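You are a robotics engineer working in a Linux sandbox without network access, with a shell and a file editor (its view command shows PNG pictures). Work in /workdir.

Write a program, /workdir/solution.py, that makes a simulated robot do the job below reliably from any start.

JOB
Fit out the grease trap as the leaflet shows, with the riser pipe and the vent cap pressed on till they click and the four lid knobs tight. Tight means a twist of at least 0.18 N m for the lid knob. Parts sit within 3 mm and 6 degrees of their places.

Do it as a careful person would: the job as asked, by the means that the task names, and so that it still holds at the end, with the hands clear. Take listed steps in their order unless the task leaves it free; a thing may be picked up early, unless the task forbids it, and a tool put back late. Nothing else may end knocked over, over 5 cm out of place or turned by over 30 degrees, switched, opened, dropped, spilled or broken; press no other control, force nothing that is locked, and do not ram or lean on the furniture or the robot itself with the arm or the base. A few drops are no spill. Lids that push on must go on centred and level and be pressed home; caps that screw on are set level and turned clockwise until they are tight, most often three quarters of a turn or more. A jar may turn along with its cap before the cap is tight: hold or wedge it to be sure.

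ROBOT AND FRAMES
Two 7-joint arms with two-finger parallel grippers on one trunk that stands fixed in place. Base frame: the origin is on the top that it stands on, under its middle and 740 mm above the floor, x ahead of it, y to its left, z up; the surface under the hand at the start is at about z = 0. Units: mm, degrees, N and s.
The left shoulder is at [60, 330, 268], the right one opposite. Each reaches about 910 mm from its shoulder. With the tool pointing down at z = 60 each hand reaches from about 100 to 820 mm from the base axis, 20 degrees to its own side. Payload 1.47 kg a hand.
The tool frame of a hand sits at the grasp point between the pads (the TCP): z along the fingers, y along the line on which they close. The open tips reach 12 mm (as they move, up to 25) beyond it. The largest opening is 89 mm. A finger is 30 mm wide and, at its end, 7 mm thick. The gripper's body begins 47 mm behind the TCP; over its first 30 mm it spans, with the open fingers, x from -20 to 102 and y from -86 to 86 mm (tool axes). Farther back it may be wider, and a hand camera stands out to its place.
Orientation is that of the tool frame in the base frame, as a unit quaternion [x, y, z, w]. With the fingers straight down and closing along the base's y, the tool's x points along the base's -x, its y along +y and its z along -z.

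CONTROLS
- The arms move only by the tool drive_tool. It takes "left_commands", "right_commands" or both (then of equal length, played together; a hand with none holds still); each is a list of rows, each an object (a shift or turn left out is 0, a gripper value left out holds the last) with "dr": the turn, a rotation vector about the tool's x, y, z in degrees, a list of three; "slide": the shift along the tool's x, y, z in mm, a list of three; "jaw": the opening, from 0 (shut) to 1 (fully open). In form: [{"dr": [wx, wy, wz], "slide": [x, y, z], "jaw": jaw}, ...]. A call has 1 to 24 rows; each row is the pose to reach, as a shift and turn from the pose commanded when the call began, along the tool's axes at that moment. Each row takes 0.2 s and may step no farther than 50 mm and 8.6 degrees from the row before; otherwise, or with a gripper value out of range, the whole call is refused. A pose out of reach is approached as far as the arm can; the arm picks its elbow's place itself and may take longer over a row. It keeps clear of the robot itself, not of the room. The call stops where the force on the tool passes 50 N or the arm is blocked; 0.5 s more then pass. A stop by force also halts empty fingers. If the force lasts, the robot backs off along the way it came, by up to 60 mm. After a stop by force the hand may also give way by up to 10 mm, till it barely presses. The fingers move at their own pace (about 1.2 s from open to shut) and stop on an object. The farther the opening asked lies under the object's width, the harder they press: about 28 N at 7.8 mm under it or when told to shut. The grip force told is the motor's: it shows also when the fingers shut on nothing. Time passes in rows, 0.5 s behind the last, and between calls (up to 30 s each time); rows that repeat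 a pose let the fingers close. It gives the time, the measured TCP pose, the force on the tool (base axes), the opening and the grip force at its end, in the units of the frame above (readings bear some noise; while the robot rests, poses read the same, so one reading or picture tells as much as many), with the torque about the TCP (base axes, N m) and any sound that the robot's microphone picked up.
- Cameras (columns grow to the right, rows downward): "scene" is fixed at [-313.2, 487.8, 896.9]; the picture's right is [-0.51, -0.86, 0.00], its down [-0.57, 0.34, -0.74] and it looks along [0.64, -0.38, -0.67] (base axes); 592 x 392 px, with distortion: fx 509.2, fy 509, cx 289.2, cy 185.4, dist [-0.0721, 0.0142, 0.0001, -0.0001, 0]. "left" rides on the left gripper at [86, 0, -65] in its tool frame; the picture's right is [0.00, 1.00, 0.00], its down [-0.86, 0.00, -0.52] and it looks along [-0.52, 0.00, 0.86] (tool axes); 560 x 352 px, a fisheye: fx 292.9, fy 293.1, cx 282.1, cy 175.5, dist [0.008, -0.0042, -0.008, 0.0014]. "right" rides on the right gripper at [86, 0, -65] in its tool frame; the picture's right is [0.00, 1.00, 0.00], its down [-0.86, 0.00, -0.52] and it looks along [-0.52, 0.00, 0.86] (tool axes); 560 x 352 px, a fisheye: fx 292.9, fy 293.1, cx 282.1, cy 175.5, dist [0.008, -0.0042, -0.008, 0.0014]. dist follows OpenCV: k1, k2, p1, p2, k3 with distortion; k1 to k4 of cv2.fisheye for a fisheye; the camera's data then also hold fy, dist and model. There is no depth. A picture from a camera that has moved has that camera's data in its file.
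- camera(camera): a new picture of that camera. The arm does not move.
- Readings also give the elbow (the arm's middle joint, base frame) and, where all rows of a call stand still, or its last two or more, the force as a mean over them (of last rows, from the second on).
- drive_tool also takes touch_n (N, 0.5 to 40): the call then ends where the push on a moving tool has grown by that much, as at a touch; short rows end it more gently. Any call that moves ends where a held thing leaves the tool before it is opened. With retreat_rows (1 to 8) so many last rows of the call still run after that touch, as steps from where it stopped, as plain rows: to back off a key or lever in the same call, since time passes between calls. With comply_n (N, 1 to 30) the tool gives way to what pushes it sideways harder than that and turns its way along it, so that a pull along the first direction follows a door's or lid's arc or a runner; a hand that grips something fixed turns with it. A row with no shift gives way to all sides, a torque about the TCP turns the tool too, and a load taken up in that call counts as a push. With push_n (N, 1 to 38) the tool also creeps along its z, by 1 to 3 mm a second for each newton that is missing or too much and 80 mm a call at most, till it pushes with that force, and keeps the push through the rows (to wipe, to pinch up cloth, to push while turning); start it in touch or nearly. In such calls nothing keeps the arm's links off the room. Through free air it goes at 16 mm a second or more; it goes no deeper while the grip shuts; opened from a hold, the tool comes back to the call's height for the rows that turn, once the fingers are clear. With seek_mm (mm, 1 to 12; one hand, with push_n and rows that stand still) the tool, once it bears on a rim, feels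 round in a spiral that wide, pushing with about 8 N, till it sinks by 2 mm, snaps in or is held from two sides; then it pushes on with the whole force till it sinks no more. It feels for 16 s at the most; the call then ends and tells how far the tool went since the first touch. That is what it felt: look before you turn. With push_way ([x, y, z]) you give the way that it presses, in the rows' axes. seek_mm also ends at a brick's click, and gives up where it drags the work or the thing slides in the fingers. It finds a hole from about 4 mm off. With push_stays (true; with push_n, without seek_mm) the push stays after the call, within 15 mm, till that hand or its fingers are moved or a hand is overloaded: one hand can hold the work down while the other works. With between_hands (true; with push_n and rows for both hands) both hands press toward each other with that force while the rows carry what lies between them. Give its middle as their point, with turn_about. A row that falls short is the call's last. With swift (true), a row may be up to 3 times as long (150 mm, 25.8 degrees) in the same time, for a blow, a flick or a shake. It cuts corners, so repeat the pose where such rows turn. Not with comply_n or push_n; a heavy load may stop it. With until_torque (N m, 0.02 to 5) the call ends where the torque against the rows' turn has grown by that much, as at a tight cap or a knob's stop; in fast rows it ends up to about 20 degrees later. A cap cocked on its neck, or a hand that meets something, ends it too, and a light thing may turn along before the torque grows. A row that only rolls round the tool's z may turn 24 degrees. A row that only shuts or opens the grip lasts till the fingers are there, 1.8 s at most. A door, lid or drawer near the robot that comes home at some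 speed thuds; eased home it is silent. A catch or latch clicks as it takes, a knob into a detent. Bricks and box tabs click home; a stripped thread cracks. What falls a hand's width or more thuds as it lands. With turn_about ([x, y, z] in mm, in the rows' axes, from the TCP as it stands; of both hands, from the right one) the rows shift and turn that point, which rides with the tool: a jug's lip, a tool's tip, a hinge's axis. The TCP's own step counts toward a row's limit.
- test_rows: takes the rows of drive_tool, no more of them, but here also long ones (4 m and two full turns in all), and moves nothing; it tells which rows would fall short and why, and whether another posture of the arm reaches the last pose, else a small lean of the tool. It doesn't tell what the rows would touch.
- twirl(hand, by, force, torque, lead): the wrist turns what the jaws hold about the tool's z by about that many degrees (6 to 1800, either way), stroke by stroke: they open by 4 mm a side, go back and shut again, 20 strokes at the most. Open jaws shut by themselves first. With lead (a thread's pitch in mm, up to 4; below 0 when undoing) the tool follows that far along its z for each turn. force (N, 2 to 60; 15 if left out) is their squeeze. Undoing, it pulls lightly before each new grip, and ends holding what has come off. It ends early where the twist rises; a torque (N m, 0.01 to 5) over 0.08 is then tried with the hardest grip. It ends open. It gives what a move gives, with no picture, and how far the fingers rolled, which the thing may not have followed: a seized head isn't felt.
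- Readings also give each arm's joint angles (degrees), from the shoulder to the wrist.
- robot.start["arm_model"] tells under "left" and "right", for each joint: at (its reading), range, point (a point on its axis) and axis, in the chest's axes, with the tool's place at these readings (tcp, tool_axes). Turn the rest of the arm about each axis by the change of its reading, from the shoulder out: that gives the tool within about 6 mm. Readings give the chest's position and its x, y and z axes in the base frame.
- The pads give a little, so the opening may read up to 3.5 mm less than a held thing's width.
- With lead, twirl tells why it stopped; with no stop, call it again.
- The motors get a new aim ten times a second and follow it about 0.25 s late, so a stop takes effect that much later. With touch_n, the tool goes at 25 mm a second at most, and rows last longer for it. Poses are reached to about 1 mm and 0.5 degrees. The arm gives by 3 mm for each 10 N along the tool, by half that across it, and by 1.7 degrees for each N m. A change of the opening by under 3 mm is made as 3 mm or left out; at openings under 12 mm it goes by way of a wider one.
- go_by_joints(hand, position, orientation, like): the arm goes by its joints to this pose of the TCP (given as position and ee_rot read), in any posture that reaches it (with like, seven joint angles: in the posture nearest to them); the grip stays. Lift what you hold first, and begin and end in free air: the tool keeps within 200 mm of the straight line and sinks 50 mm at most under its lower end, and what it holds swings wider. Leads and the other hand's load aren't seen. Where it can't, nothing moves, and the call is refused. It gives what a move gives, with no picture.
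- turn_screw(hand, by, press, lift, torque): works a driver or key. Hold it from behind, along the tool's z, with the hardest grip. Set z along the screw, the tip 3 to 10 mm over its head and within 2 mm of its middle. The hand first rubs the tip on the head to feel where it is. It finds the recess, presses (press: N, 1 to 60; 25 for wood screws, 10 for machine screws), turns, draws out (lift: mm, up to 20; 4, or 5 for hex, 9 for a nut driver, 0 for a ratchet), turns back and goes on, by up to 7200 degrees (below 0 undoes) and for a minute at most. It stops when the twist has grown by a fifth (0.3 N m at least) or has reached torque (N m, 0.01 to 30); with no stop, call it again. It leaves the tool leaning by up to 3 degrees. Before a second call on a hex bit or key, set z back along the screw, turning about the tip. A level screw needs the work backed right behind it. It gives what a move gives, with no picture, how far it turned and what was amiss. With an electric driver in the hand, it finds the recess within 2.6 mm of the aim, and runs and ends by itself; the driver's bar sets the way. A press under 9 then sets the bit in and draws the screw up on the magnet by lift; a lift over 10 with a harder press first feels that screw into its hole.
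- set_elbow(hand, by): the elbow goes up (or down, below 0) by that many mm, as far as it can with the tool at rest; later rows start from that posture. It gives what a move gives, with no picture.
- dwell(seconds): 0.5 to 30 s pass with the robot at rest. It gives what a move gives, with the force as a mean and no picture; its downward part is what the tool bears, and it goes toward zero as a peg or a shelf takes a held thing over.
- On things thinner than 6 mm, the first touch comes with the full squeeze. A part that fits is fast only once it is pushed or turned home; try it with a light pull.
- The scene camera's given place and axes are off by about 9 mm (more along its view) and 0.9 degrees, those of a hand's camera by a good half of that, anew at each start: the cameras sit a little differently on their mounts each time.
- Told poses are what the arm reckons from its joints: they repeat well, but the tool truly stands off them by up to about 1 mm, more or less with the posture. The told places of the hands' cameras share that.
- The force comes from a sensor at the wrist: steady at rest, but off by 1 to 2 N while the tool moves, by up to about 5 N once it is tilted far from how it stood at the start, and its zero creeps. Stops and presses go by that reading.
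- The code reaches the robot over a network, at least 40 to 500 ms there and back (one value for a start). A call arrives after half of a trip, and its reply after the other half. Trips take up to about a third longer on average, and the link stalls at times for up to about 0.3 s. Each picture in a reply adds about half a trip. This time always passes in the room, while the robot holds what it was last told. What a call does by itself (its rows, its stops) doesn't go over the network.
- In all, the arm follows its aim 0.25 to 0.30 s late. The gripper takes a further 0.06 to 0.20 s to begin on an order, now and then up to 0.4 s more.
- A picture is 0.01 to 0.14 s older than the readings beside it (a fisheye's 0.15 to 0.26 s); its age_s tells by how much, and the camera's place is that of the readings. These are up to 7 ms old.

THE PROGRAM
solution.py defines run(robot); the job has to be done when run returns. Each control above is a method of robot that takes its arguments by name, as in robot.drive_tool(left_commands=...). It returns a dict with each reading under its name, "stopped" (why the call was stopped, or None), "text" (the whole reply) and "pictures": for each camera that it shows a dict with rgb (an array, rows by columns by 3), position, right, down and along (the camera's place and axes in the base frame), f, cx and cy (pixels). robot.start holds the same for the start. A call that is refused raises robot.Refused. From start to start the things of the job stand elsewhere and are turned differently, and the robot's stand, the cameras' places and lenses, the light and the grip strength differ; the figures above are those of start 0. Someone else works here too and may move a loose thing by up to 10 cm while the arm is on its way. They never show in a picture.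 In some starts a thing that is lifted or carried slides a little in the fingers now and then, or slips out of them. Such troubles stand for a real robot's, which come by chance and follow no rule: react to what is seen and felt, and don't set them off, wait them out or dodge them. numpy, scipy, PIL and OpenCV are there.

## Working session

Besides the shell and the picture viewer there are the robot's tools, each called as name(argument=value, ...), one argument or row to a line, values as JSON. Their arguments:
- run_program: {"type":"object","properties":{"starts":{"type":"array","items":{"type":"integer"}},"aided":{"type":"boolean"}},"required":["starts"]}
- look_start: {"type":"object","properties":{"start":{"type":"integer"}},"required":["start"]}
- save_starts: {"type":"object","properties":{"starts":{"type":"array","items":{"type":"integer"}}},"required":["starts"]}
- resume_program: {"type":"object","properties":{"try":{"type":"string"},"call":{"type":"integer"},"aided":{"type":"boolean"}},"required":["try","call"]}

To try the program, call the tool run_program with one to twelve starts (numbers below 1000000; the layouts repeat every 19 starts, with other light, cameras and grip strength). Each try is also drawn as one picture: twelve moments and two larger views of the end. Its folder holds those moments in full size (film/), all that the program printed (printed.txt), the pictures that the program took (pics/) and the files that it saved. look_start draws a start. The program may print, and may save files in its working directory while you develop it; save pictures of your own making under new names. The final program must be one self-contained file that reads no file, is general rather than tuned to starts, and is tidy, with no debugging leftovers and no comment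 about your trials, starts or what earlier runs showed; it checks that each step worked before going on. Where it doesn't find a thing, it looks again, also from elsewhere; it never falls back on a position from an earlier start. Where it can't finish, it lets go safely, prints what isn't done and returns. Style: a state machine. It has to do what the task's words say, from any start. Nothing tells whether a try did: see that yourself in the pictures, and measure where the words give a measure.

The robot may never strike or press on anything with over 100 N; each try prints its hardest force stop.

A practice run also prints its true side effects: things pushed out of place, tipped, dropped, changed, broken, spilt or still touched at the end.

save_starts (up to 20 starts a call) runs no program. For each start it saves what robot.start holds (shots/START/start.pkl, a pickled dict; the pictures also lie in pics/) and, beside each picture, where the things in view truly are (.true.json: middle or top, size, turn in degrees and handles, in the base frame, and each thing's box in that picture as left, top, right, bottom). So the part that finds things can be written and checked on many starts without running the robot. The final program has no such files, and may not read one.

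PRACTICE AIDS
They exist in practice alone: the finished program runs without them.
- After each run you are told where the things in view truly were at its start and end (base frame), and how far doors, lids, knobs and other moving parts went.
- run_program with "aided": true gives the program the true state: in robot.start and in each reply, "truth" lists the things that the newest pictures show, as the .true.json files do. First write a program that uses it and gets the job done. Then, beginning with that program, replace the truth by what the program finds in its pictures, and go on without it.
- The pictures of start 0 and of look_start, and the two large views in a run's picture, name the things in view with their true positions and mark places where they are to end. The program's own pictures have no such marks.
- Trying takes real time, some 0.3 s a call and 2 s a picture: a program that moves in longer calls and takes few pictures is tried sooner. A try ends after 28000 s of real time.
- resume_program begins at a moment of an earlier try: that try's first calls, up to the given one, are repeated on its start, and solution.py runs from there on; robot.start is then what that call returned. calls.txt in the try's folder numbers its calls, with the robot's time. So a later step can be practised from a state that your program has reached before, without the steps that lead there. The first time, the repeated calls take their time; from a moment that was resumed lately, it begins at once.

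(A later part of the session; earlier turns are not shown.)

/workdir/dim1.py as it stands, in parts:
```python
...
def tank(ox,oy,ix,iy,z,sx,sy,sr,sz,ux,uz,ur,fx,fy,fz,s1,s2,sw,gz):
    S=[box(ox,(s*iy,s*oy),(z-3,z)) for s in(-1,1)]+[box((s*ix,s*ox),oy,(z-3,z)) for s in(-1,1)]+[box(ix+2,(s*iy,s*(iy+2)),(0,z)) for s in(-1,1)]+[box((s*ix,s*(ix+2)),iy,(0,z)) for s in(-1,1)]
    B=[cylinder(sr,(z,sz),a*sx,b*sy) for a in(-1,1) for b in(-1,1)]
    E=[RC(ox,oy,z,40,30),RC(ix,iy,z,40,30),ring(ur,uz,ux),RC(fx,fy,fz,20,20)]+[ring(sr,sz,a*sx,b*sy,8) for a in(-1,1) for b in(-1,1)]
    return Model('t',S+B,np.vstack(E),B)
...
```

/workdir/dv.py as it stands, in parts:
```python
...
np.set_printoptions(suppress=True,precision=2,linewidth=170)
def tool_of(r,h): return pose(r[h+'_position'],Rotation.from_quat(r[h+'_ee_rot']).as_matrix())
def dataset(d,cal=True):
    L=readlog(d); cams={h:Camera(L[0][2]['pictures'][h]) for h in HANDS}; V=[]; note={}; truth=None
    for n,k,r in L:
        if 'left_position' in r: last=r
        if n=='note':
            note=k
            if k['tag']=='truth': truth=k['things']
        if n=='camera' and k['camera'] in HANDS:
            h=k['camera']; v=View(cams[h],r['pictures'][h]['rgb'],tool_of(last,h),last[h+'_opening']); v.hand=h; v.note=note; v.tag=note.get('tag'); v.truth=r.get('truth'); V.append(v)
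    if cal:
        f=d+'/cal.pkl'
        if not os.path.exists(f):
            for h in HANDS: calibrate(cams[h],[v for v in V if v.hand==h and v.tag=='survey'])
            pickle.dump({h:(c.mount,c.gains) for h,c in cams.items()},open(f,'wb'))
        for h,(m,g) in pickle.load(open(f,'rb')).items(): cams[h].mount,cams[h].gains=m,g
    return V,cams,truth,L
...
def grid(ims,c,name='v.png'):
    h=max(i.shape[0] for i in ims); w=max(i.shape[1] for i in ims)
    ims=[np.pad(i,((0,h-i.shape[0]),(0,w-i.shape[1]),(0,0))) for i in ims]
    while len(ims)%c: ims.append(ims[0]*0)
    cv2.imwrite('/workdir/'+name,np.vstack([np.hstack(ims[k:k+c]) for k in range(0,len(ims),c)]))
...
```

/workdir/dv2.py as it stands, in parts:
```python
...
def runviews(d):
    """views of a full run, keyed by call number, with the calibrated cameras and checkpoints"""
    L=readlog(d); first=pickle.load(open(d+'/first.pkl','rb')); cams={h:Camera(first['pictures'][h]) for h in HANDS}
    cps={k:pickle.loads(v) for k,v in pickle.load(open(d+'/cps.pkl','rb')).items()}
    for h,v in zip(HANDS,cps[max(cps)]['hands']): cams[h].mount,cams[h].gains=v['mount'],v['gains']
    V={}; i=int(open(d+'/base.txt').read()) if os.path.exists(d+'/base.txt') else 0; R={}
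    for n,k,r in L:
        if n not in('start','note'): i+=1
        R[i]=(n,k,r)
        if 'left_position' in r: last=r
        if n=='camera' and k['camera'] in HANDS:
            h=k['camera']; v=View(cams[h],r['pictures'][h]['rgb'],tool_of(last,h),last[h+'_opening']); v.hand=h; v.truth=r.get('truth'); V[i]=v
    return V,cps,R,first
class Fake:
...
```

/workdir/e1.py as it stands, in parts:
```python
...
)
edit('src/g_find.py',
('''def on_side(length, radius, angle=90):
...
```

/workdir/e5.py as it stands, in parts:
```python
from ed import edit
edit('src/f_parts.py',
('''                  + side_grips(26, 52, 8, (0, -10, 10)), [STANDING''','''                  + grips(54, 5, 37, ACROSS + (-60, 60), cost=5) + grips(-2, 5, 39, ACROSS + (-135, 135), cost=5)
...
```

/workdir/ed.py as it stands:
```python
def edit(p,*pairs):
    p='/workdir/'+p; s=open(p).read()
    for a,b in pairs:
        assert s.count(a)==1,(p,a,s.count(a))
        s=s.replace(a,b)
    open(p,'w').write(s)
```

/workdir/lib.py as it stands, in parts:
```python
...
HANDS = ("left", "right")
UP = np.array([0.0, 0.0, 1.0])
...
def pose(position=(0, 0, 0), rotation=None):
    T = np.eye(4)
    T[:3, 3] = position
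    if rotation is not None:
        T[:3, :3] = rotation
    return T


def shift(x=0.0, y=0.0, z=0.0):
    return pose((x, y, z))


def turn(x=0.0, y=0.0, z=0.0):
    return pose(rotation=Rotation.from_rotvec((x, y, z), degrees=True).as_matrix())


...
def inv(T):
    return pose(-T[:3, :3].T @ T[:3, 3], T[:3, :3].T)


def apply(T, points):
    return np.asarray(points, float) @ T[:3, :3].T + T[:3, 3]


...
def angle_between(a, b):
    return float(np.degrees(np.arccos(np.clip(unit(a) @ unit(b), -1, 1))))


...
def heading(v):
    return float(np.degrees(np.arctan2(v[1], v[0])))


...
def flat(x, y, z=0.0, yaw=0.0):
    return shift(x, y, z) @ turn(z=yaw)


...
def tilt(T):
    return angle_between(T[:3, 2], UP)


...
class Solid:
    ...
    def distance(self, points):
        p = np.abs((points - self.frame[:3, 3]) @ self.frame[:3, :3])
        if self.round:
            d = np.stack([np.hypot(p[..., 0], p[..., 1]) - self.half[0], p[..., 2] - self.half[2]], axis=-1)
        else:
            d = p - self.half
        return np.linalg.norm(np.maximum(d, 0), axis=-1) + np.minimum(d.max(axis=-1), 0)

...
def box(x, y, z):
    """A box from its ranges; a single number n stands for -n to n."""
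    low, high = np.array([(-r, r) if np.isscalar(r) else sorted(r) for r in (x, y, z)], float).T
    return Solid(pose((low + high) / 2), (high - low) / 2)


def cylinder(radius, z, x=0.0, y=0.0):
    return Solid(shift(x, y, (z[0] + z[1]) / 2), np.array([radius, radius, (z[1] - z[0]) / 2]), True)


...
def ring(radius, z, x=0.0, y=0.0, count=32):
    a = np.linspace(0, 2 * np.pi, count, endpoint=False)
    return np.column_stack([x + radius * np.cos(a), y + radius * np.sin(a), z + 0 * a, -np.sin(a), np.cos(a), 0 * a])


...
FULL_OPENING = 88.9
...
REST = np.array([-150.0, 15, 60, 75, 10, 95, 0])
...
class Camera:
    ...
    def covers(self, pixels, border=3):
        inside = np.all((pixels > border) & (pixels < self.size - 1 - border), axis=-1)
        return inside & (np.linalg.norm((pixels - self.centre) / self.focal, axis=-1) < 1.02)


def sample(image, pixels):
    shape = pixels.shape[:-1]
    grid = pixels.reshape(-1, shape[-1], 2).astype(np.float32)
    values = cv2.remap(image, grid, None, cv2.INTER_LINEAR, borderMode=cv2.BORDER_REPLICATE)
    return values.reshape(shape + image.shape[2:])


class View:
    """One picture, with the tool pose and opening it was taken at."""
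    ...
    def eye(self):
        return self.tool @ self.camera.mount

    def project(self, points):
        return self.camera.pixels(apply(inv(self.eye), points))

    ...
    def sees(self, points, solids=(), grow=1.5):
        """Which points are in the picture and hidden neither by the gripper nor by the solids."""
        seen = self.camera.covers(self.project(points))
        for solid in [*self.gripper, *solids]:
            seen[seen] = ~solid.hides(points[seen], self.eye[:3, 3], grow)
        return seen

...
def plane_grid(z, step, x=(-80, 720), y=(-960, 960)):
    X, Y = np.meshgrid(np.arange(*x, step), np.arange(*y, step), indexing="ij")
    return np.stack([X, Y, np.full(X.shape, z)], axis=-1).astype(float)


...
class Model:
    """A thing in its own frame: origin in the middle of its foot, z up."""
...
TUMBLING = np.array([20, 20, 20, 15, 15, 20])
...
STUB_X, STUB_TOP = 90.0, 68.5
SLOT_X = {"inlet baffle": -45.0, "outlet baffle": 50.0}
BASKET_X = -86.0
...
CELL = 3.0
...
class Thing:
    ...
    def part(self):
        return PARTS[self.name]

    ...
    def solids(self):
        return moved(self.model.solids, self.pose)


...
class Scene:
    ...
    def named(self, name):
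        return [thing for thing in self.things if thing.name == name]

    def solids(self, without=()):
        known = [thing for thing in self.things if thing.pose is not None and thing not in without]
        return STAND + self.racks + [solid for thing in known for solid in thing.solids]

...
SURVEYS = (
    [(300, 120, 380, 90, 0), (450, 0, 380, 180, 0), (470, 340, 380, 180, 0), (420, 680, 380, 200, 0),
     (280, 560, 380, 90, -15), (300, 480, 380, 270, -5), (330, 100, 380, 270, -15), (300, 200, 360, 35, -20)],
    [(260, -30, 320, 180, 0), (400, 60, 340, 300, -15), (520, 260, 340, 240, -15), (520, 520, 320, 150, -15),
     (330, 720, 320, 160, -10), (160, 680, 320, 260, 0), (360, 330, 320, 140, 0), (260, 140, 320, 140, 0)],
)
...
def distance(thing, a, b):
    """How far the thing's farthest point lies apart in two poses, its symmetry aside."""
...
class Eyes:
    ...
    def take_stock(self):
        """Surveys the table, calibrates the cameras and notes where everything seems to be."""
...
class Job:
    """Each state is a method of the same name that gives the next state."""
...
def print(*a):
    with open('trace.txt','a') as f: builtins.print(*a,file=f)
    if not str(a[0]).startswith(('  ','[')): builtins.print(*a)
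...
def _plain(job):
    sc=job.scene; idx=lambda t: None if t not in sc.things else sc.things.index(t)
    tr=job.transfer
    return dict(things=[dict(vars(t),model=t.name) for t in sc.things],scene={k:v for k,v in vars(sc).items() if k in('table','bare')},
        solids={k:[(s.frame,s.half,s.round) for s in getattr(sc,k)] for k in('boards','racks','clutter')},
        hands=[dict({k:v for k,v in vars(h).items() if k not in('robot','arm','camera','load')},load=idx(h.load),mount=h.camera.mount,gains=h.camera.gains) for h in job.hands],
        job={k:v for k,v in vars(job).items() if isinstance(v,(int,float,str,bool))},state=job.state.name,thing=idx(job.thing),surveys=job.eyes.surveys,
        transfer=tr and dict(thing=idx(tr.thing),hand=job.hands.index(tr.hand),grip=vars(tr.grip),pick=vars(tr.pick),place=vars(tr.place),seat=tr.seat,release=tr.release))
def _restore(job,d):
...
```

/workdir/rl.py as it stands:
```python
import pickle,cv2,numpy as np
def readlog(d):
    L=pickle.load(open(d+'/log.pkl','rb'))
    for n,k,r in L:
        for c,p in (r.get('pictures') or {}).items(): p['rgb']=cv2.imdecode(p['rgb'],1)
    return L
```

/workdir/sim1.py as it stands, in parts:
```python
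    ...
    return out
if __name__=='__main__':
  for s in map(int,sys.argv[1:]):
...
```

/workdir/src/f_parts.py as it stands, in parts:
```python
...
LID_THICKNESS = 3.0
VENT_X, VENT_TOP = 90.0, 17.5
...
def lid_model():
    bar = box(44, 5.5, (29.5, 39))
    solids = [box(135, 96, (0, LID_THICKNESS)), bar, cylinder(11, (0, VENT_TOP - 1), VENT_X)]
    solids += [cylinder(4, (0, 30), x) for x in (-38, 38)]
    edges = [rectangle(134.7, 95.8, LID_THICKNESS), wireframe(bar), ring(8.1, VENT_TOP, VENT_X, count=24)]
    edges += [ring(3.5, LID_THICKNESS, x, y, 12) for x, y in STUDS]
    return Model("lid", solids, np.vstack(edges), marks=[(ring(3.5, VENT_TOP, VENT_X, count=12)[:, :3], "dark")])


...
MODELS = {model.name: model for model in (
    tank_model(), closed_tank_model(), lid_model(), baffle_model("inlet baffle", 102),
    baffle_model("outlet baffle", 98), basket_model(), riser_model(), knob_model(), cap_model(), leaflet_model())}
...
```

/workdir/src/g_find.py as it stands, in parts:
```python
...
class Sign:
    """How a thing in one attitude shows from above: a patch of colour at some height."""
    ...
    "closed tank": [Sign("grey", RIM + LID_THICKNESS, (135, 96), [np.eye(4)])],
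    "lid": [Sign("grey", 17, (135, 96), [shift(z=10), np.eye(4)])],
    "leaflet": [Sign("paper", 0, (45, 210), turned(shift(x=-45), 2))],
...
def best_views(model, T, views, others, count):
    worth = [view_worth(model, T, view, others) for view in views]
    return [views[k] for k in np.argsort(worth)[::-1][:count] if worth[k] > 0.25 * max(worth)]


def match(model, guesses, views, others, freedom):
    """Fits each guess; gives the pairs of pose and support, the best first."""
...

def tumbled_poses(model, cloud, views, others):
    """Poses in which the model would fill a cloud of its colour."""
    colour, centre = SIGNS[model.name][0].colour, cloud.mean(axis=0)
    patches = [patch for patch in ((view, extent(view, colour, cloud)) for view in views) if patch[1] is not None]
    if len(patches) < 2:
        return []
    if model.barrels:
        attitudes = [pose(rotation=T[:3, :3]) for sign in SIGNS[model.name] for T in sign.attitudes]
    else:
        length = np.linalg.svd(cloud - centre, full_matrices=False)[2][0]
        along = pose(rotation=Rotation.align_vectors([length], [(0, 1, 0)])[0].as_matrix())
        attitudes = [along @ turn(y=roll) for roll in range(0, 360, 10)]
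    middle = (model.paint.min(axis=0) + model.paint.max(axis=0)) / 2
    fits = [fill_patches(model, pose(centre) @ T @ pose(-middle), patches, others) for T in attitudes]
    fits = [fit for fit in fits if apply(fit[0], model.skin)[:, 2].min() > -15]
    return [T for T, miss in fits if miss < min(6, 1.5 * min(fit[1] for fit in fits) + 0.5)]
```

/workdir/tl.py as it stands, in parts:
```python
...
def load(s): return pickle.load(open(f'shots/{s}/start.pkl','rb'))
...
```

```bash
cd /workdir; cat > dv3.py <<'E'
# views and scenes rebuilt from a run's pics/ folder
from dv import *
from dv2 import Fake,lab
import json,glob,re
def campose(j): return pose(j['position'],Rotation.from_matrix(np.column_stack([j['right'],j['down'],j['along']])).as_matrix())
def rebuild(d):
    d='runs/'+d; first=pickle.load(open(d+'/first.pkl','rb')); job=Job(Fake(first)); H={h.name:h for h in job.hands}
    told={h:inv(tool_of(first,h))@campose(first['pictures'][h]) for h in HANDS}; V={}
    for f in sorted(glob.glob(d+'/pics/*.json'),key=lambda f:int(os.path.basename(f).split('_')[0])):
        n,h=os.path.basename(f)[:-5].split('_'); n=int(n)
        if n==0 or h not in H: continue
        v=View(H[h].camera,cv2.imread(f[:-5]+'.png')[...,::-1].copy(),campose(json.load(open(f)))@inv(told[h]),FULL_OPENING); v.hand=h; v.n=n; V[n]=v
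    c=d+'/re.pkl'
    if not os.path.exists(c):
        job.eyes.survey=lambda:list(V.values())[:16]; job.eyes.take_stock(); pickle.dump(lib._plain(job),open(c,'wb')); del job.eyes.survey
    lib._restore(job,pickle.load(open(c,'rb')))
    for h in job.hands: h.joints=REST; h.parked=True
    return job,V
def seat(job,*names):
    sc=job.scene
    for n in names:
        t=sc.named(n)[0]; t.seat=t.part.seats[0]; t.done=True; t.pose=sc.tank.pose@t.seat
def span(V,a,b): return [v for n,v in V.items() if a<=n<=b]
if __name__=='__main__':
    for d in sys.argv[1:]: rebuild(d)
E
cat mklib.sh; export OMP_NUM_THREADS=1; python3 dv3.py 045_start13{3,4,5,6,7,8} >/dev/null & python3 dv3.py 045_start139 045_start14{0,1,2,5} 045_start150 > /dev/null; wait; for s in 133 136 137 139 142 145; do echo == $s; grep -A14 "DROPPED lid" runs/045_start$s/trace.txt | grep -v RECOVER | cut -c1-180; done
```

```text
cd /workdir; cat src/[a-y]_*.py devlog.py devrun.py > lib.$$.tmp && mv lib.$$.tmp lib.py
== 133
DROPPED lid share 0.00 [ 389. -278.  227.]
Setback in INSERT: dropped on purpose
[413 t1370 cpu836] LOCATE lid
   419 inspect tank [(0.56, 0.63), (0.4, 0.67)] at [335.2 -60.5  67. ] t0.0 err [ 0.2 -0.5  0. ] true t0 dyaw 179.9
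   419 way tank (3.0, (7.0)) at [335.2 -60.5  67. ] t0.0 err [ 0.2 -0.5  0. ] true t0 dyaw -0.1
   429 inspect lid [(0.47, 0.68), (0.03, 0.06), (0.19, 0.34), (0.17, 0.3)] at [ 337.2 -367.    49.8] t9.5 err [ 0.2  0.  -0.2] true t10 dyaw -179.6
   429 way lid (-6.0, (6.0)) at [ 337.2 -367.    49.8] t9.5 err [ 0.2  0.  -0.2] true t10 dyaw 0.4
== 136
DROPPED lid share 0.52 [ 377. -211.  224.]
Setback in INSERT: dropped on purpose
[736 t1682 cpu368] LOCATE lid
   742 inspect tank [(0.51, 0.65), (0.41, 0.69)] at [ 334.2 -159.7   67. ] t0.0 err [-0.8  0.3 -0. ] true t0 dyaw -179.8
   742 way tank (2.8, (6.8)) at [ 334.2 -159.7   67. ] t0.0 err [-0.8  0.3  0. ] true t0 dyaw 0.2
   752 inspect lid [(0.07, 0.23), (0.01, 0.13), (0.18, 0.33), (0.13, 0.25)] at [ 335.1 -161.2  137.5] t0.0 err [-34.9 170.8  44.5] true t61 dyaw -90.4
   752 way lid (0.8, (0.8)) at [ 335.1 -161.2  137.5] t0.0 err [-34.9 170.8  44.5] true t61 dyaw -90.4
   752 refit basket (0.12, 0.13, 6.3) at [ 132.  -140.7   50.5] t0.0 err [65.  36.3 -0.5] true t0 dyaw 0.6
   752 inspect basket [(0.24, 0.38), (0.01, 0.09), (0.21, 0.3), (0.17, 0.37)] at [  91.8 -196.    50.5] t0.0 err [ 24.8 -19.   -0.5] true t0 dyaw 4.1
   752 refit inlet baffle (0.0, 0.0, 0.0) at [ 350.1 -113.2   15.3] t87.2 err [2.1 5.8 0.3] true t87 dyaw -2.8
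   752 inspect inlet baffle [(0.0, 0.0)] at [ 350.1 -113.2   15.3] t87.2 err [2.1 5.8 0.3] true t87 dyaw -2.8
   752 refit knob (0.73, 0.95, 1.7) at [269.7  46.4  18. ] t180.0 err [-1.3 -0.6  0. ] true t180
== 137
DROPPED lid share 0.85 [ 259. -146.  225.]
Setback in INSERT: dropped on purpose
[478 t1084 cpu204] LOCATE lid
   484 inspect tank [(0.09, 0.12), (0.13, 0.22)] at [ 284.8 -210.7   67. ] t0.0 err [-0.2 -0.7  0. ] true t0 dyaw -0.2
   494 inspect tank [(0.05, 0.1), (0.14, 0.24)] at [ 285.1 -210.9   67. ] t0.0 err [ 0.1 -0.9  0. ] true t0 dyaw -0.2
   555 inspect tank [(0.04, 0.07), (0.13, 0.26)] at [ 283.5 -210.    67. ] t0.0 err [-1.5  0.   0. ] true t0 dyaw 179.6
Setback in LOCATE: the tank is nowhere to be seen
[606 t1315 cpu223] LOCATE lid
   666 inspect tank [(0.04, 0.07), (0.13, 0.25)] at [ 283.7 -210.2   67. ] t0.0 err [-1.3 -0.2 -0. ] true t0 dyaw 179.6
Setback in LOCATE: the tank is nowhere to be seen
== 139
DROPPED lid share 0.13 [355. 165. 251.]
Setback in INSERT: dropped on purpose
[706 t1658 cpu498] LOCATE lid
   712 inspect tank [(0.47, 0.63), (0.39, 0.65)] at [336.6 339.2  67. ] t0.0 err [0.6 0.2 0. ] true t0 dyaw -179.7
   712 way tank (3.0, (7.0)) at [336.6 339.2  67. ] t0.0 err [0.6 0.2 0. ] true t0 dyaw 0.3
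   722 inspect lid [(0.75, 0.83), (0.03, 0.07), (0.19, 0.42), (0.15, 0.33)] at [323.4  86.2  37.5] t0.0 err [ 0.4  0.2 -0.5] true t0 dyaw 0.1
   722 way lid (6.0, (6.0)) at [323.4  86.2  37.5] t0.0 err [ 0.4  0.2 -0.5] true t0 dyaw 0.1
   722 refit basket (0.68, 0.77, 1.5) at [340.9 363.2  74.7] t90.2 err [ 0.9 -0.8  0.7] true t90 dyaw -69.5
   728 inspect lid [(0.74, 0.8), (0.48, 0.8)] at [323.2  86.3  37.5] t0.0 err [ 0.2  0.3 -0.5] true t0 dyaw 0.0
   728 way lid (4.0, (8.0)) at [323.2  86.3  37.5] t0.0 err [ 0.2  0.3 -0.5] true t0 dyaw 0.0
[728 t1697 cpu506] PLAN lid
   plan lid left lean 0 w 11 cost 4.9 (0.9 2.5) op 30 22 seat+0 [337. 339. 119.] tilt 0
== 142
DROPPED lid share 0.31 [ 386. -263.  224.]
Setback in INSERT: dropped on purpose
[1091 t2174 cpu391] LOCATE lid
   1097 inspect tank [(0.32, 0.54), (0.28, 0.56)] at [ 335.1 -159.3   67. ] t0.0 err [0.1 0.7 0. ] true t0 dyaw 180.0
   1097 way tank (2.9, (6.9)) at [ 335.1 -159.4   67. ] t0.0 err [0.1 0.6 0. ] true t0 dyaw 0.0
== 145
DROPPED lid share 0.49 [ 356. -134.  225.]
Setback in INSERT: dropped on purpose
[506 t1166 cpu188] LOCATE lid
   512 inspect tank [(0.43, 0.58), (0.27, 0.58)] at [310.  -91.7  67. ] t0.0 err [-0.   0.3  0. ] true t0 dyaw -179.9
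   512 way tank (2.9, (6.9)) at [309.9 -91.7  67. ] t0.0 err [-0.1  0.3  0. ] true t0 dyaw 0.1
   522 inspect lid [(0.12, 0.2), (0.04, 0.07), (0.14, 0.31), (0.1, 0.23)] at [310.2 -93.3 137.5] t0.0 err [-44.8 157.7  53.5] true t48 dyaw 179.8
   586 inspect lid [(0.1, 0.17), (0.1, 0.17), (0.12, 0.29), (0.1, 0.24)] at [310.1 -93.2 137.5] t0.0 err [-44.9 157.8  53.5] true t48 dyaw 179.7
   649 inspect lid [(0.11, 0.19), (0.09, 0.17), (0.12, 0.28), (0.1, 0.23)] at [310.2 -93.2 137.5] t0.0 err [-44.8 157.8  53.5] true t48 dyaw 179.7
Setback in LOCATE: the lid is nowhere to be seen
[649 t1449 cpu216] LOCATE lid
   655 inspect tank [(0.36, 0.54), (0.25, 0.55)] at [309.9 -91.6  67. ] t0.0 err [-0.1  0.4  0. ] true t0 dyaw 179.9
```

```bash
cd /workdir; cat > t71.py <<'E'
from dv3 import *
ims=[]
for d,a,b in (('134',585,594),('135',542,551),('137',485,494),('141',531,540),('145',513,522),('136',743,752)):
    job,V=rebuild('045_start'+d); vs=span(V,a,b); print(d,[v.n for v in vs])
    ims+=[lab(v,d+' '+str(v.n)) for v in vs[:3]]
grid([cv2.resize(i,None,fx=.75,fy=.75,interpolation=cv2.INTER_AREA) for i in ims],3)
E
python3 t71.py
```

```text
134 [587, 591]
135 [543, 547]
137 [485]
141 [534]
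145 [516]
136 [748, 751]
```

View /workdir/v.png

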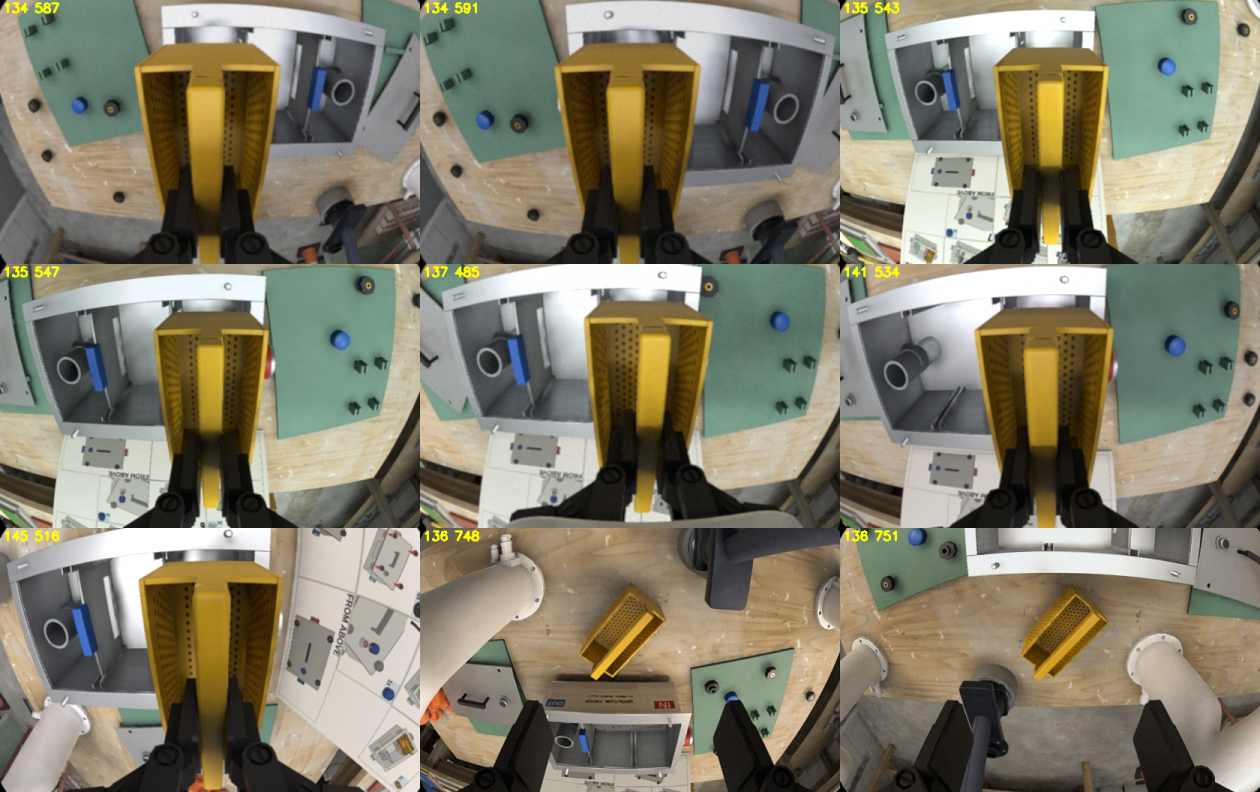

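```bash
cd /workdir; cat >> dv3.py <<'E'
def is_survey(v):
    s=1 if v.hand=='left' else -1
    return any(np.linalg.norm(v.tool[:3,3]-(x,y*s,z))<4 for S in SURVEYS for x,y,z,_,_ in S)
def outline_of(V):
    out=[]
    for k,g in itertools.groupby(V.values(),is_survey):
        g=list(g); out.append(('S' if k else '')+'%d-%d(%d)'%(g[0].n,g[-1].n,len(g)))
    return ' '.join(out)
E
cat > t71.py <<'E'
from dv3 import *
for d in ('134','135','137','141','145','136','139','133','142'):
    job,V=rebuild('045_start'+d); print(d,outline_of(V))
E
python3 t71.py
```

```text
134 S7-65(16) 71-122(11) S126-179(16) 185-646(86) S649-698(16) 705-711(3) S714-763(16) 769-775(3) S778-827(16) 833-840(3) S843-891(16) 898-904(3) S907-956(16) 962-968(3) S971-1020(16) 1026-1032(3) S1035-1084(16) 1090-1096(3) S1099-1148(16) 1154-1160(3) S1163-1212(16) 1218-1224(3) S1227-1276(16) 1282-1288(3) S1291-1339(16)
135 S6-68(16) 72-302(36) S305-357(16) 363-601(46) S605-1113(157)
137 S6-68(16) 72-253(28) S257-266(4) 269-269(1) S272-308(11) 311-543(46) S546-597(16) 600-606(3) S609-711(32) 714-720(3) S723-824(32) 827-833(3) S836-937(32) 940-947(3) S950-1050(32) 1053-1059(3) S1063-1163(32) 1166-1172(3) S1175-1236(20)
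141 S6-68(16) 72-590(99) S594-696(32) 699-702(2) S705-806(32) 809-812(2) S815-916(32) 923-939(3)
145 S6-68(16) 72-393(55) S396-447(16) 450-573(24) S576-626(16) 633-639(3) S642-691(16) 697-710(5) S713-762(16) 768-774(3) S777-826(16) 832-845(5) S848-897(16) 903-909(3) S912-961(16) 967-1020(14) S1023-1072(16) 1075-1097(6)
136 S6-67(16) 71-931(171)
139 S9-67(16) 73-1155(216)
133 S8-69(16) 73-477(94)
142 S6-66(16) 71-128(11) S131-184(16) 188-219(10) S223-275(16) 279-377(21) S380-430(16) 434-463(10) S467-470(2) 474-477(2) S480-517(12) 521-584(18) S588-637(16) 642-698(15) S702-751(16) 755-1161(78)
```

```bash
cd /workdir; cat > t71.py <<'E'
from dv3 import *
ims=[]
for d,b in (('134',646),('135',601),('137',543),('141',590),('145',573),('136',931)):
    job,V=rebuild('045_start'+d); vs=span(V,0,b)[-3:]
    if d=='136': vs=span(V,0,b)[-40:]; print([(v.n,int(v.tool[2,3])) for v in vs]); vs=[v for v in vs if v.tool[2,3]>330][-3:]
    print(d,[v.n for v in vs])
    ims+=[lab(v,d+' '+str(v.n)) for v in vs[:3]]
grid([cv2.resize(i,None,fx=.75,fy=.75,interpolation=cv2.INTER_AREA) for i in ims],3)
E
python3 t71.py
```

```text
134 [640, 643, 646]
135 [595, 598, 601]
137 [537, 540, 543]
141 [584, 587, 590]
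145 [567, 570, 573]
[(781, 262), (786, 100), (798, 300), (801, 300), (805, 346), (808, 346), (812, 346), (815, 364), (818, 363), (821, 463), (824, 464), (827, 464), (832, 200), (836, 300), (839, 300), (842, 364), (845, 364), (849, 463), (852, 464), (855, 464), (859, 364), (862, 364), (867, 200), (871, 299), (874, 300), (877, 364), (880, 364), (884, 464), (887, 463), (890, 464), (893, 364), (896, 364), (903, 200), (909, 269), (913, 296), (916, 360), (919, 360), (925, 463), (928, 464), (931, 464)]
136 [925, 928, 931]
```

View /workdir/v.png

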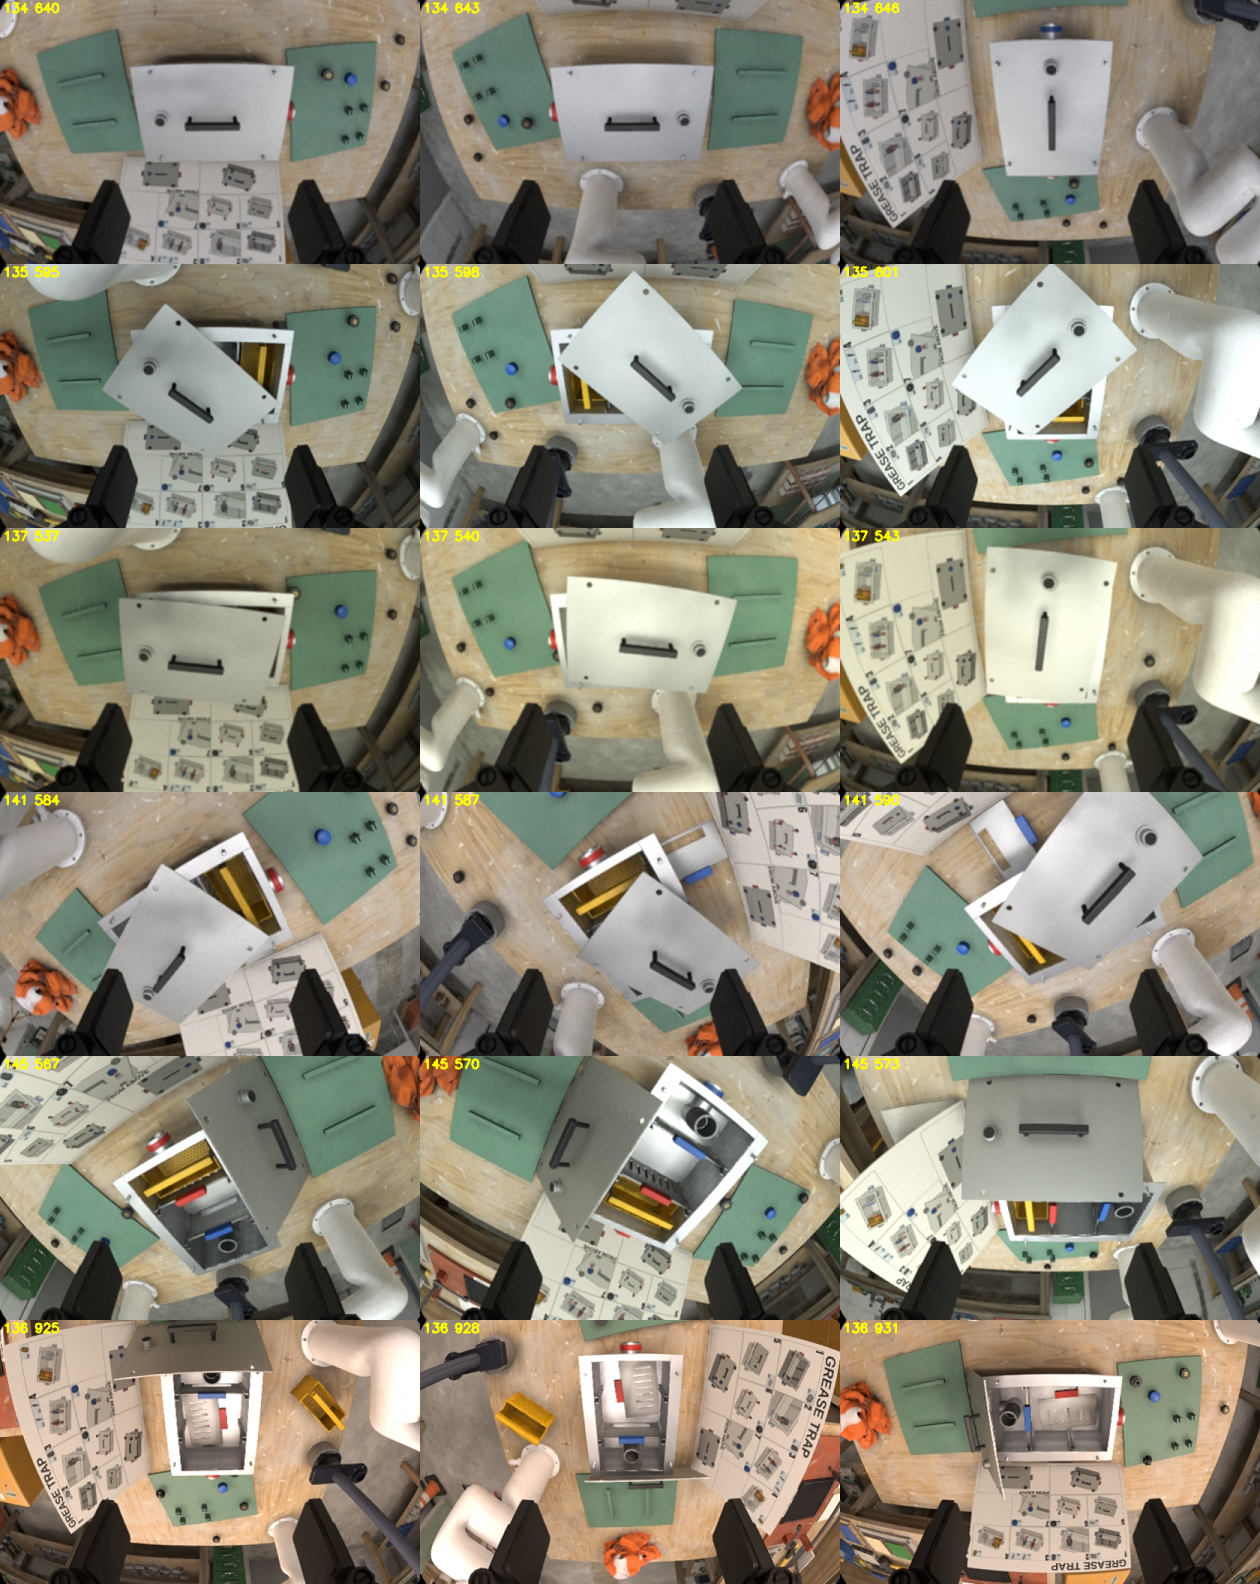

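```bash
cd /workdir; cat > t72.py <<'E'
from dv3 import *
CASES=(('134',646,(335,240,138)),('135',601,(308,-245,149)),('137',543,(301,-237,154)),('141',590,(362,-222,149)),('145',573,(355,-251,84)),('136',931,(370,-332,93)))
def clouds(colour, views, others, region, count, share=0.6):
    grid = plane_grid(0, CELL)[::2, ::2] + np.arange(3, 200, 2 * CELL)[:, None, None, None] * UP
    inside = np.broadcast_to(region[::2, ::2], grid.shape[:3]).copy()
    points, shares = grid[inside], []
    for view in views:
        pixels = view.project(points)
        column, row = np.clip(pixels, 0, view.camera.size - 1).round().astype(int).T
        shares.append(view.camera.covers(pixels) & (cv2.blur(view.share(colour), (3, 3))[row, column] > 0.4))
    kept = np.sum(shares, axis=0) > 1
    seen = np.array([view.sees(points[kept], others) for view in views])
    votes = (np.array(shares)[:, kept] & seen).sum(axis=0)
    apart = np.min([solid.distance(points[kept]) for solid in others], axis=0) > 2
    kept[kept] = apart & (votes > 1) & (votes > share * seen.sum(axis=0))
    inside[inside] = kept
    labels, _ = ndimage.label(inside, np.ones((3, 3, 3)))
    sizes = np.bincount(labels[inside], minlength=1)
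    return [grid[labels == label] for label in np.argsort(-sizes)[:count] if sizes[label] > 5]
if __name__=='__main__':
  ims=[]
  for d,b,c in CASES:
    job,V=rebuild('045_start'+d); sc=job.scene; seat(job,'riser','inlet baffle','outlet baffle','basket'); vs=span(V,0,b)[-3:]; lid=sc.named('lid')[0]
    near=np.linalg.norm(plane_grid(0,CELL)[...,:2]-c[:2],axis=-1)<260
    for share in (0.75,):
        t=time.time(); C=clouds('dark',vs,sc.solids([lid]),sc.table&near,8,share)
        print(d,share,c,'%.1fs'%(time.time()-t),[(len(k),k.mean(0).round().astype(int).tolist(),(np.linalg.svd(k-k.mean(0),full_matrices=False)[1]/len(k)**.5).round().astype(int).tolist()) for k in C[:6]])
    ims+=[cv2.cvtColor((255*v.share('dark')).astype(np.uint8),cv2.COLOR_GRAY2BGR) for v in vs]
  grid([cv2.resize(i,None,fx=.5,fy=.5,interpolation=cv2.INTER_AREA) for i in ims],3)
E
python3 t72.py
```

```text
134 0.75 (335, 240, 138) 0.2s [(104, [336, 240, 147], [28, 9, 3]), (21, [335, 150, 129], [10, 4, 4]), (11, [531, 296, 32], [9, 5, 1]), (9, [335, 382, 112], [8, 5, 1]), (8, [576, 157, 127], [6, 3, 2]), (8, [257, 111, 14], [8, 3, 1])]
135 0.75 (308, -245, 149) 0.2s [(524, [252, -118, 103], [31, 25, 14]), (109, [310, -242, 159], [27, 9, 3]), (30, [230, -285, 45], [12, 5, 3]), (18, [456, -246, 13], [8, 5, 2]), (14, [248, -311, 147], [9, 3, 3]), (12, [284, -429, 12], [9, 5, 1])]
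137 0.75 (301, -237, 154) 0.1s [(90, [303, -238, 162], [27, 9, 3]), (25, [212, -30, 26], [14, 7, 2]), (23, [275, -66, 108], [14, 8, 2]), (21, [292, -326, 144], [8, 4, 3]), (11, [542, -304, 162], [6, 3, 3]), (11, [541, -207, 163], [6, 4, 3])]
141 0.75 (362, -222, 149) 0.2s [(519, [324, -62, 101], [49, 27, 15]), (99, [361, -222, 159], [28, 9, 3]), (44, [307, -99, 81], [16, 9, 3]), (41, [440, -157, 15], [10, 6, 4]), (14, [331, -15, 106], [14, 5, 3]), (14, [346, -430, 146], [18, 3, 1])]
145 0.75 (355, -251, 84) 0.2s [(295, [406, -52, 90], [23, 19, 10]), (118, [376, -60, 109], [39, 9, 6]), (94, [352, -259, 90], [29, 9, 4]), (33, [198, -83, 180], [15, 8, 3]), (30, [578, -346, 141], [26, 9, 1]), (13, [216, -101, 130], [9, 4, 2])]
136 0.75 (370, -332, 93) 0.2s [(221, [270, -150, 103], [35, 22, 2]), (84, [308, -134, 30], [13, 10, 4]), (37, [288, -506, 172], [23, 7, 2]), (31, [390, -143, 183], [18, 7, 1]), (30, [400, -118, 113], [13, 5, 2]), (30, [403, -205, 103], [12, 5, 3])]
```

View /workdir/v.png

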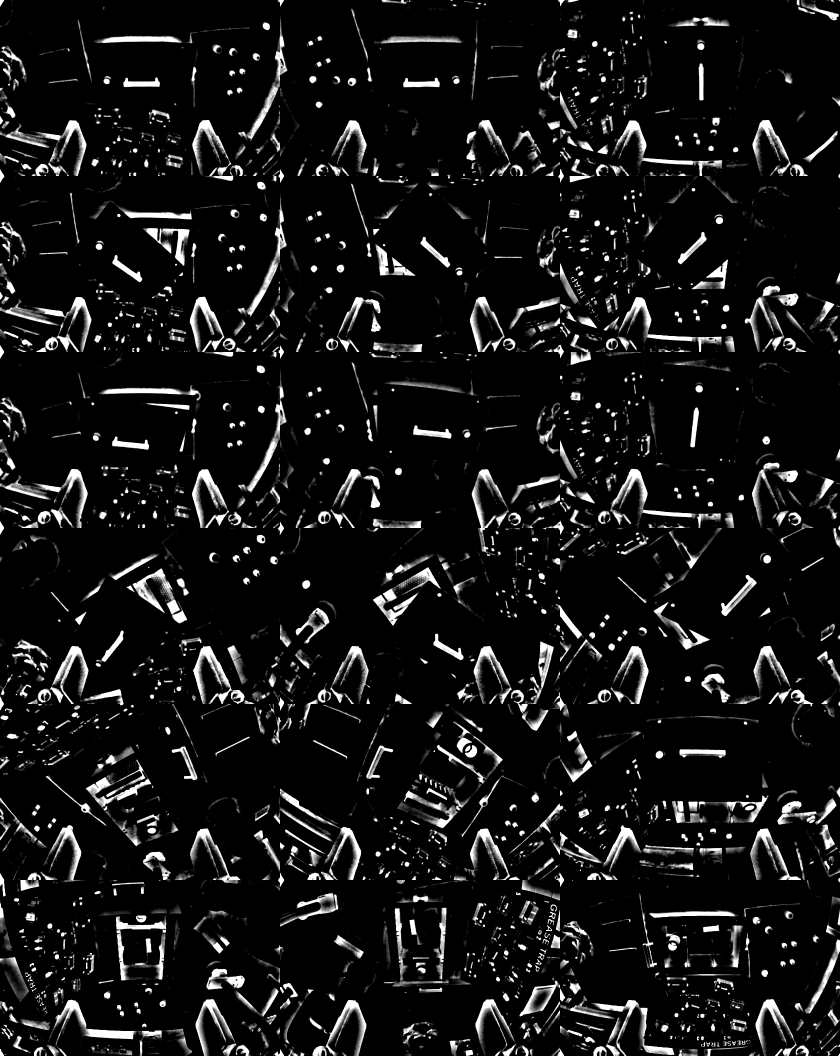

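```bash
cd /workdir; cat src/a_geom* | sed -n 14,100p; cat ed.py
```

```text
# ---------------------------------------------------------------------------
# Poses (4 x 4 matrices; mm and degrees)
# ---------------------------------------------------------------------------

def pose(position=(0, 0, 0), rotation=None):
    T = np.eye(4)
    T[:3, 3] = position
    if rotation is not None:
        T[:3, :3] = rotation
    return T


def shift(x=0.0, y=0.0, z=0.0):
    return pose((x, y, z))


def turn(x=0.0, y=0.0, z=0.0):
    return pose(rotation=Rotation.from_rotvec((x, y, z), degrees=True).as_matrix())


def twist(six):
    return shift(*six[:3]) @ turn(*six[3:6])


def inv(T):
    return pose(-T[:3, :3].T @ T[:3, 3], T[:3, :3].T)


def apply(T, points):
    return np.asarray(points, float) @ T[:3, :3].T + T[:3, 3]


def rotvec(T):
    return Rotation.from_matrix(T[:3, :3]).as_rotvec(degrees=True)


def unit(v):
    v = np.asarray(v, float)
    return v / np.maximum(np.linalg.norm(v, axis=-1, keepdims=True), 1e-9)


def angle_between(a, b):
    return float(np.degrees(np.arccos(np.clip(unit(a) @ unit(b), -1, 1))))


def ramp(value, low, high):
    return np.clip((value - low) / (high - low), 0, 1)


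def heading(v):
    return float(np.degrees(np.arctan2(v[1], v[0])))


def wrap(angle, period=360.0):
    return (angle + period / 2) % period - period / 2


def flat(x, y, z=0.0, yaw=0.0):
    return shift(x, y, z) @ turn(z=yaw)


def tool_pose(position, yaw, pitch=0.0):
    """Fingers down, the camera looking toward yaw; pitch swings the fingers that way too."""
    return pose(position) @ turn(z=yaw) @ turn(y=180 - pitch)


def on_side(length, radius, angle=90):
    """A thing of that length, tipped over with its middle radius above the origin."""
    return shift(z=radius) @ turn(y=angle) @ shift(z=-length / 2)


def turned(T, count, span=360):
    return [turn(z=span * k / count) @ T for k in range(count)]


def raised(T, height):
    return shift(z=height) @ T


def tilt(T):
    return angle_between(T[:3, 2], UP)


def bearing(T):
    return wrap(heading(T[:3, 1]) - 90)
def edit(p,*pairs):
    p='/workdir/'+p; s=open(p).read()
    for a,b in pairs:
        assert s.count(a)==1,(p,a,s.count(a))
        s=s.replace(a,b)
    open(p,'w').write(s)
```

```bash
cd /workdir; python3 - <<'E'
from ed import edit
edit('src/f_parts.py',
('''    solids = [box(135, 96, (0, LID_THICKNESS)), bar, cylinder(11, (0, VENT_TOP - 1), VENT_X)]''',
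 '''    solids = [bar, box(135, 96, (0, LID_THICKNESS)), cylinder(11, (0, VENT_TOP - 1), VENT_X)]'''),
('''    return Model("lid", solids, np.vstack(edges), marks=[(ring(3.5, VENT_TOP, VENT_X, count=12)[:, :3], "dark")])''',
 '''    return Model("lid", solids, np.vstack(edges), marks=[(ring(3.5, VENT_TOP, VENT_X, count=12)[:, :3], "dark")], painted=1)'''))
edit('src/g_find.py',
('''    "lid": [Sign("grey", 17, (135, 96), [shift(z=10), np.eye(4)])],''',
 '''    "lid": [Sign("grey", 17, (135, 96), [shift(z=10), np.eye(4)])],'''),
('''def tumbled_poses(model''','''def handle_poses(cloud):
    """Poses of the lid, if a cloud of dark points has the shape of its handle."""
    centre = cloud.mean(axis=0)
    _, spread, (along, *_) = np.linalg.svd((cloud - centre) / np.sqrt(len(cloud)), full_matrices=False)
    if not (19 < spread[0] < 35 and spread[1] < 15):
        return []
    handle = flat(*centre, heading(along)) @ turn(y=angle_between(along, UP) - 90)
    poses = [handle @ turn(x=roll) @ shift(z=-29) for roll in range(-84, 85, 4)]
    return [T for T in poses if apply(T, MODELS["lid"].skin)[:, 2].min() > -15]


def tumbled_poses(model'''))
E
cat > t73.py <<'E'
from dv3 import *
from t72 import CASES,clouds
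SV={'134':(649,698),'135':(605,656),'137':(546,597),'141':(594,645),'145':(576,626)}
def dark(m,T,v,others):
    p=apply(T,m.paint); p=p[v.sees(p,others)]
    return sample(v.share('dark'),v.project(p)[None]).mean() if len(p) else np.nan
for d,b,c in CASES:
    job,V=rebuild('045_start'+d); sc=job.scene; seat(job,'riser','inlet baffle','outlet baffle','basket'); lid=sc.named('lid')[0]; others=sc.solids([lid])
    for vs,region in ((span(V,0,b)[-3:],np.linalg.norm(plane_grid(0,CELL)[...,:2]-c[:2],axis=-1)<260),(span(V,*SV.get(d,(0,0))),True)):
      for share in (0.75,0.5) if vs else ():
        t=time.time(); out=[]
        for cl in clouds('dark',vs,others,sc.table&region,8,share):
            g=handle_poses(cl)
            if g:
                bv=best_views(lid.model,g[len(g)//2],vs,others,4)
                T,s=match(lid.model,g,bv,others,TUMBLING)[0]; out.append((round(s,2),(apply(T,lid.model.middle)-c).round().astype(int).tolist(),int(tilt(T)),np.round([dark(lid.model,T,v,others) for v in bv],1).tolist()))
        print(d,len(vs),share,'%.1fs'%(time.time()-t),out)
E
python3 t73.py
```

```text
134 3 0.75 1.6s [(0.65, [0, 0, -2], 0, [0.8999999761581421, 0.8999999761581421, 0.8999999761581421])]
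134 3 0.5 2.5s [(0.66, [0, 0, -1], 0, [0.8999999761581421, 0.8999999761581421, 0.8999999761581421]), (0.25, [191, 61, -97], 13, [0.10000000149011612, 0.30000001192092896, 0.4000000059604645]), (0.15, [-37, -147, -39], 35, [0.10000000149011612, 0.30000001192092896, 0.6000000238418579])]
134 16 0.75 11.5s [(0.65, [1, 0, -2], 0, [0.8999999761581421, 0.8999999761581421, 0.8999999761581421, 0.8999999761581421]), (0.25, [-366, -584, 13], 83, [0.4, 0.0, nan, 0.0])]
134 16 0.5 12.4s [(0.57, [0, 0, -2], 0, [0.8999999761581421, 0.8999999761581421, 1.0, 0.800000011920929]), (0.25, [-362, -277, -21], 86, [0.800000011920929, 0.10000000149011612, 0.699999988079071, 0.699999988079071])]
135 3 0.75 1.8s [(0.63, [1, 2, 0], 3, [0.8999999761581421, 0.800000011920929, 0.8999999761581421])]
135 3 0.5 0.2s []
135 16 0.75 10.6s [(0.32, [-156, -633, -5], 38, [0.8999999761581421, 0.8999999761581421]), (0.41, [-371, -701, 8], 32, [0.4000000059604645, 0.800000011920929])]
135 16 0.5 8.6s []
137 3 0.75 1.7s [(0.56, [2, 0, -1], 0, [0.800000011920929, 0.800000011920929, 0.8999999761581421])]
137 3 0.5 1.7s [(0.59, [2, 0, -1], 0, [0.800000011920929, 0.800000011920929, 0.8999999761581421])]
137 16 0.75 12.7s [(0.28, [-137, -629, 3], 33, [0.800000011920929, 0.8999999761581421]), (0.44, [-371, -709, -4], 31, [0.4000000059604645, 1.0]), (0.53, [2, 0, -2], 0, [0.8999999761581421, 0.800000011920929, 0.8999999761581421, 0.8999999761581421])]
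137 16 0.5 8.7s []
141 3 0.75 1.7s [(0.58, [0, 1, -1], 4, [0.800000011920929, 0.8999999761581421, 0.8999999761581421])]
141 3 0.5 0.2s []
141 16 0.75 4.4s []
141 16 0.5 6.6s [(0.31, [-378, -17, 19], 50, [0.0, 0.4000000059604645, 0.10000000149011612]), (0.27, [-379, 470, 12], 57, [0.0, 0.8, nan])]
145 3 0.75 2.4s [(0.53, [-1, 0, 0], 47, [0.800000011920929, 0.699999988079071, 0.6000000238418579]), (0.3, [214, -96, 48], 41, [0.4000000059604645, 0.4000000059604645])]
145 3 0.5 2.0s [(0.22, [43, 204, 83], 78, [0.30000001192092896, 0.20000000298023224, 0.20000000298023224]), (0.28, [-102, 204, 37], 59, [0.6000000238418579, 0.4000000059604645])]
145 16 0.75 12.2s [(0.26, [-390, -507, 100], 57, [nan, nan]), (0.24, [-382, 215, 44], 74, [0.800000011920929, 0.6000000238418579, 0.6000000238418579, 0.0])]
145 16 0.5 9.5s []
136 3 0.75 2.1s [(0.51, [-80, -174, 67], 47, [0.10000000149011612, 0.30000001192092896]), (0.32, [-53, -239, 53], 48, [0.4000000059604645, 0.5])]
136 3 0.5 2.1s [(0.51, [-80, -174, 67], 47, [0.10000000149011612, 0.30000001192092896]), (0.32, [-53, -239, 53], 48, [0.4000000059604645, 0.5])]
```

```bash
cd /workdir; cat > t74.py <<'E'
from dv2 import *
import glob
def dark(m,T,v,others):
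    p=apply(T,m.paint); p=p[v.sees(p,others)]
    return float(sample(v.share('dark'),v.project(p)[None]).mean()) if len(p) else np.nan
for d in sorted(glob.glob('runs/042_start*')):
    V,cps,R,first=runviews(d); ks=[k for k,c in sorted(cps.items()) if c['thing'] is not None and c['things'][c['thing']]['model']=='lid']; st={cps[k]['state']:k for k in ks}
    m=MODELS['lid']; T=[t for t in cps[st['PICK']]['things'] if t['model']=='lid'][0]['pose']
    a=[round(dark(m,T,v,()),2) for n,v in V.items() if st['PICK']-7<n<st['INSERT']]
    c=cps[st['VERIFY']]; T=[t for t in c['things'] if t['model']=='lid'][0]['pose']
    print(d[-3:],a,[round(dark(m,T,v,()),2) for n,v in V.items() if st['VERIFY']<n<st['VERIFY']+9][:2])
E
python3 t74.py; python3 --version
```

```text
115 [0.91, 0.84, 0.92, 0.66] [0.85, 0.96]
116 [0.85, 0.9, 0.65] [0.85, 0.8]
117 [0.91, 0.95, 0.96, 0.68] [0.92, 0.88]
118 [0.89, 0.79, 0.85] [0.88, 0.96]
119 [0.93, 0.88, 0.43] [0.95, 0.94]
122 [0.91, 0.92, 0.84, 0.57] [0.93, 0.84]
123 [0.86, 0.89, 0.81] [0.93, 0.97]
125 [0.77, 0.9, 0.71] [0.87, 0.89]
126 [0.79, 0.89, 0.9] [0.96, 0.96]
128 [0.76, 0.9, 0.76] [0.89, 0.91]
129 [0.82, 0.87, 0.58] [0.81, 0.76]
130 [0.71, 0.9, 0.83] [0.98, 0.93]
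Python 3.13.15
```

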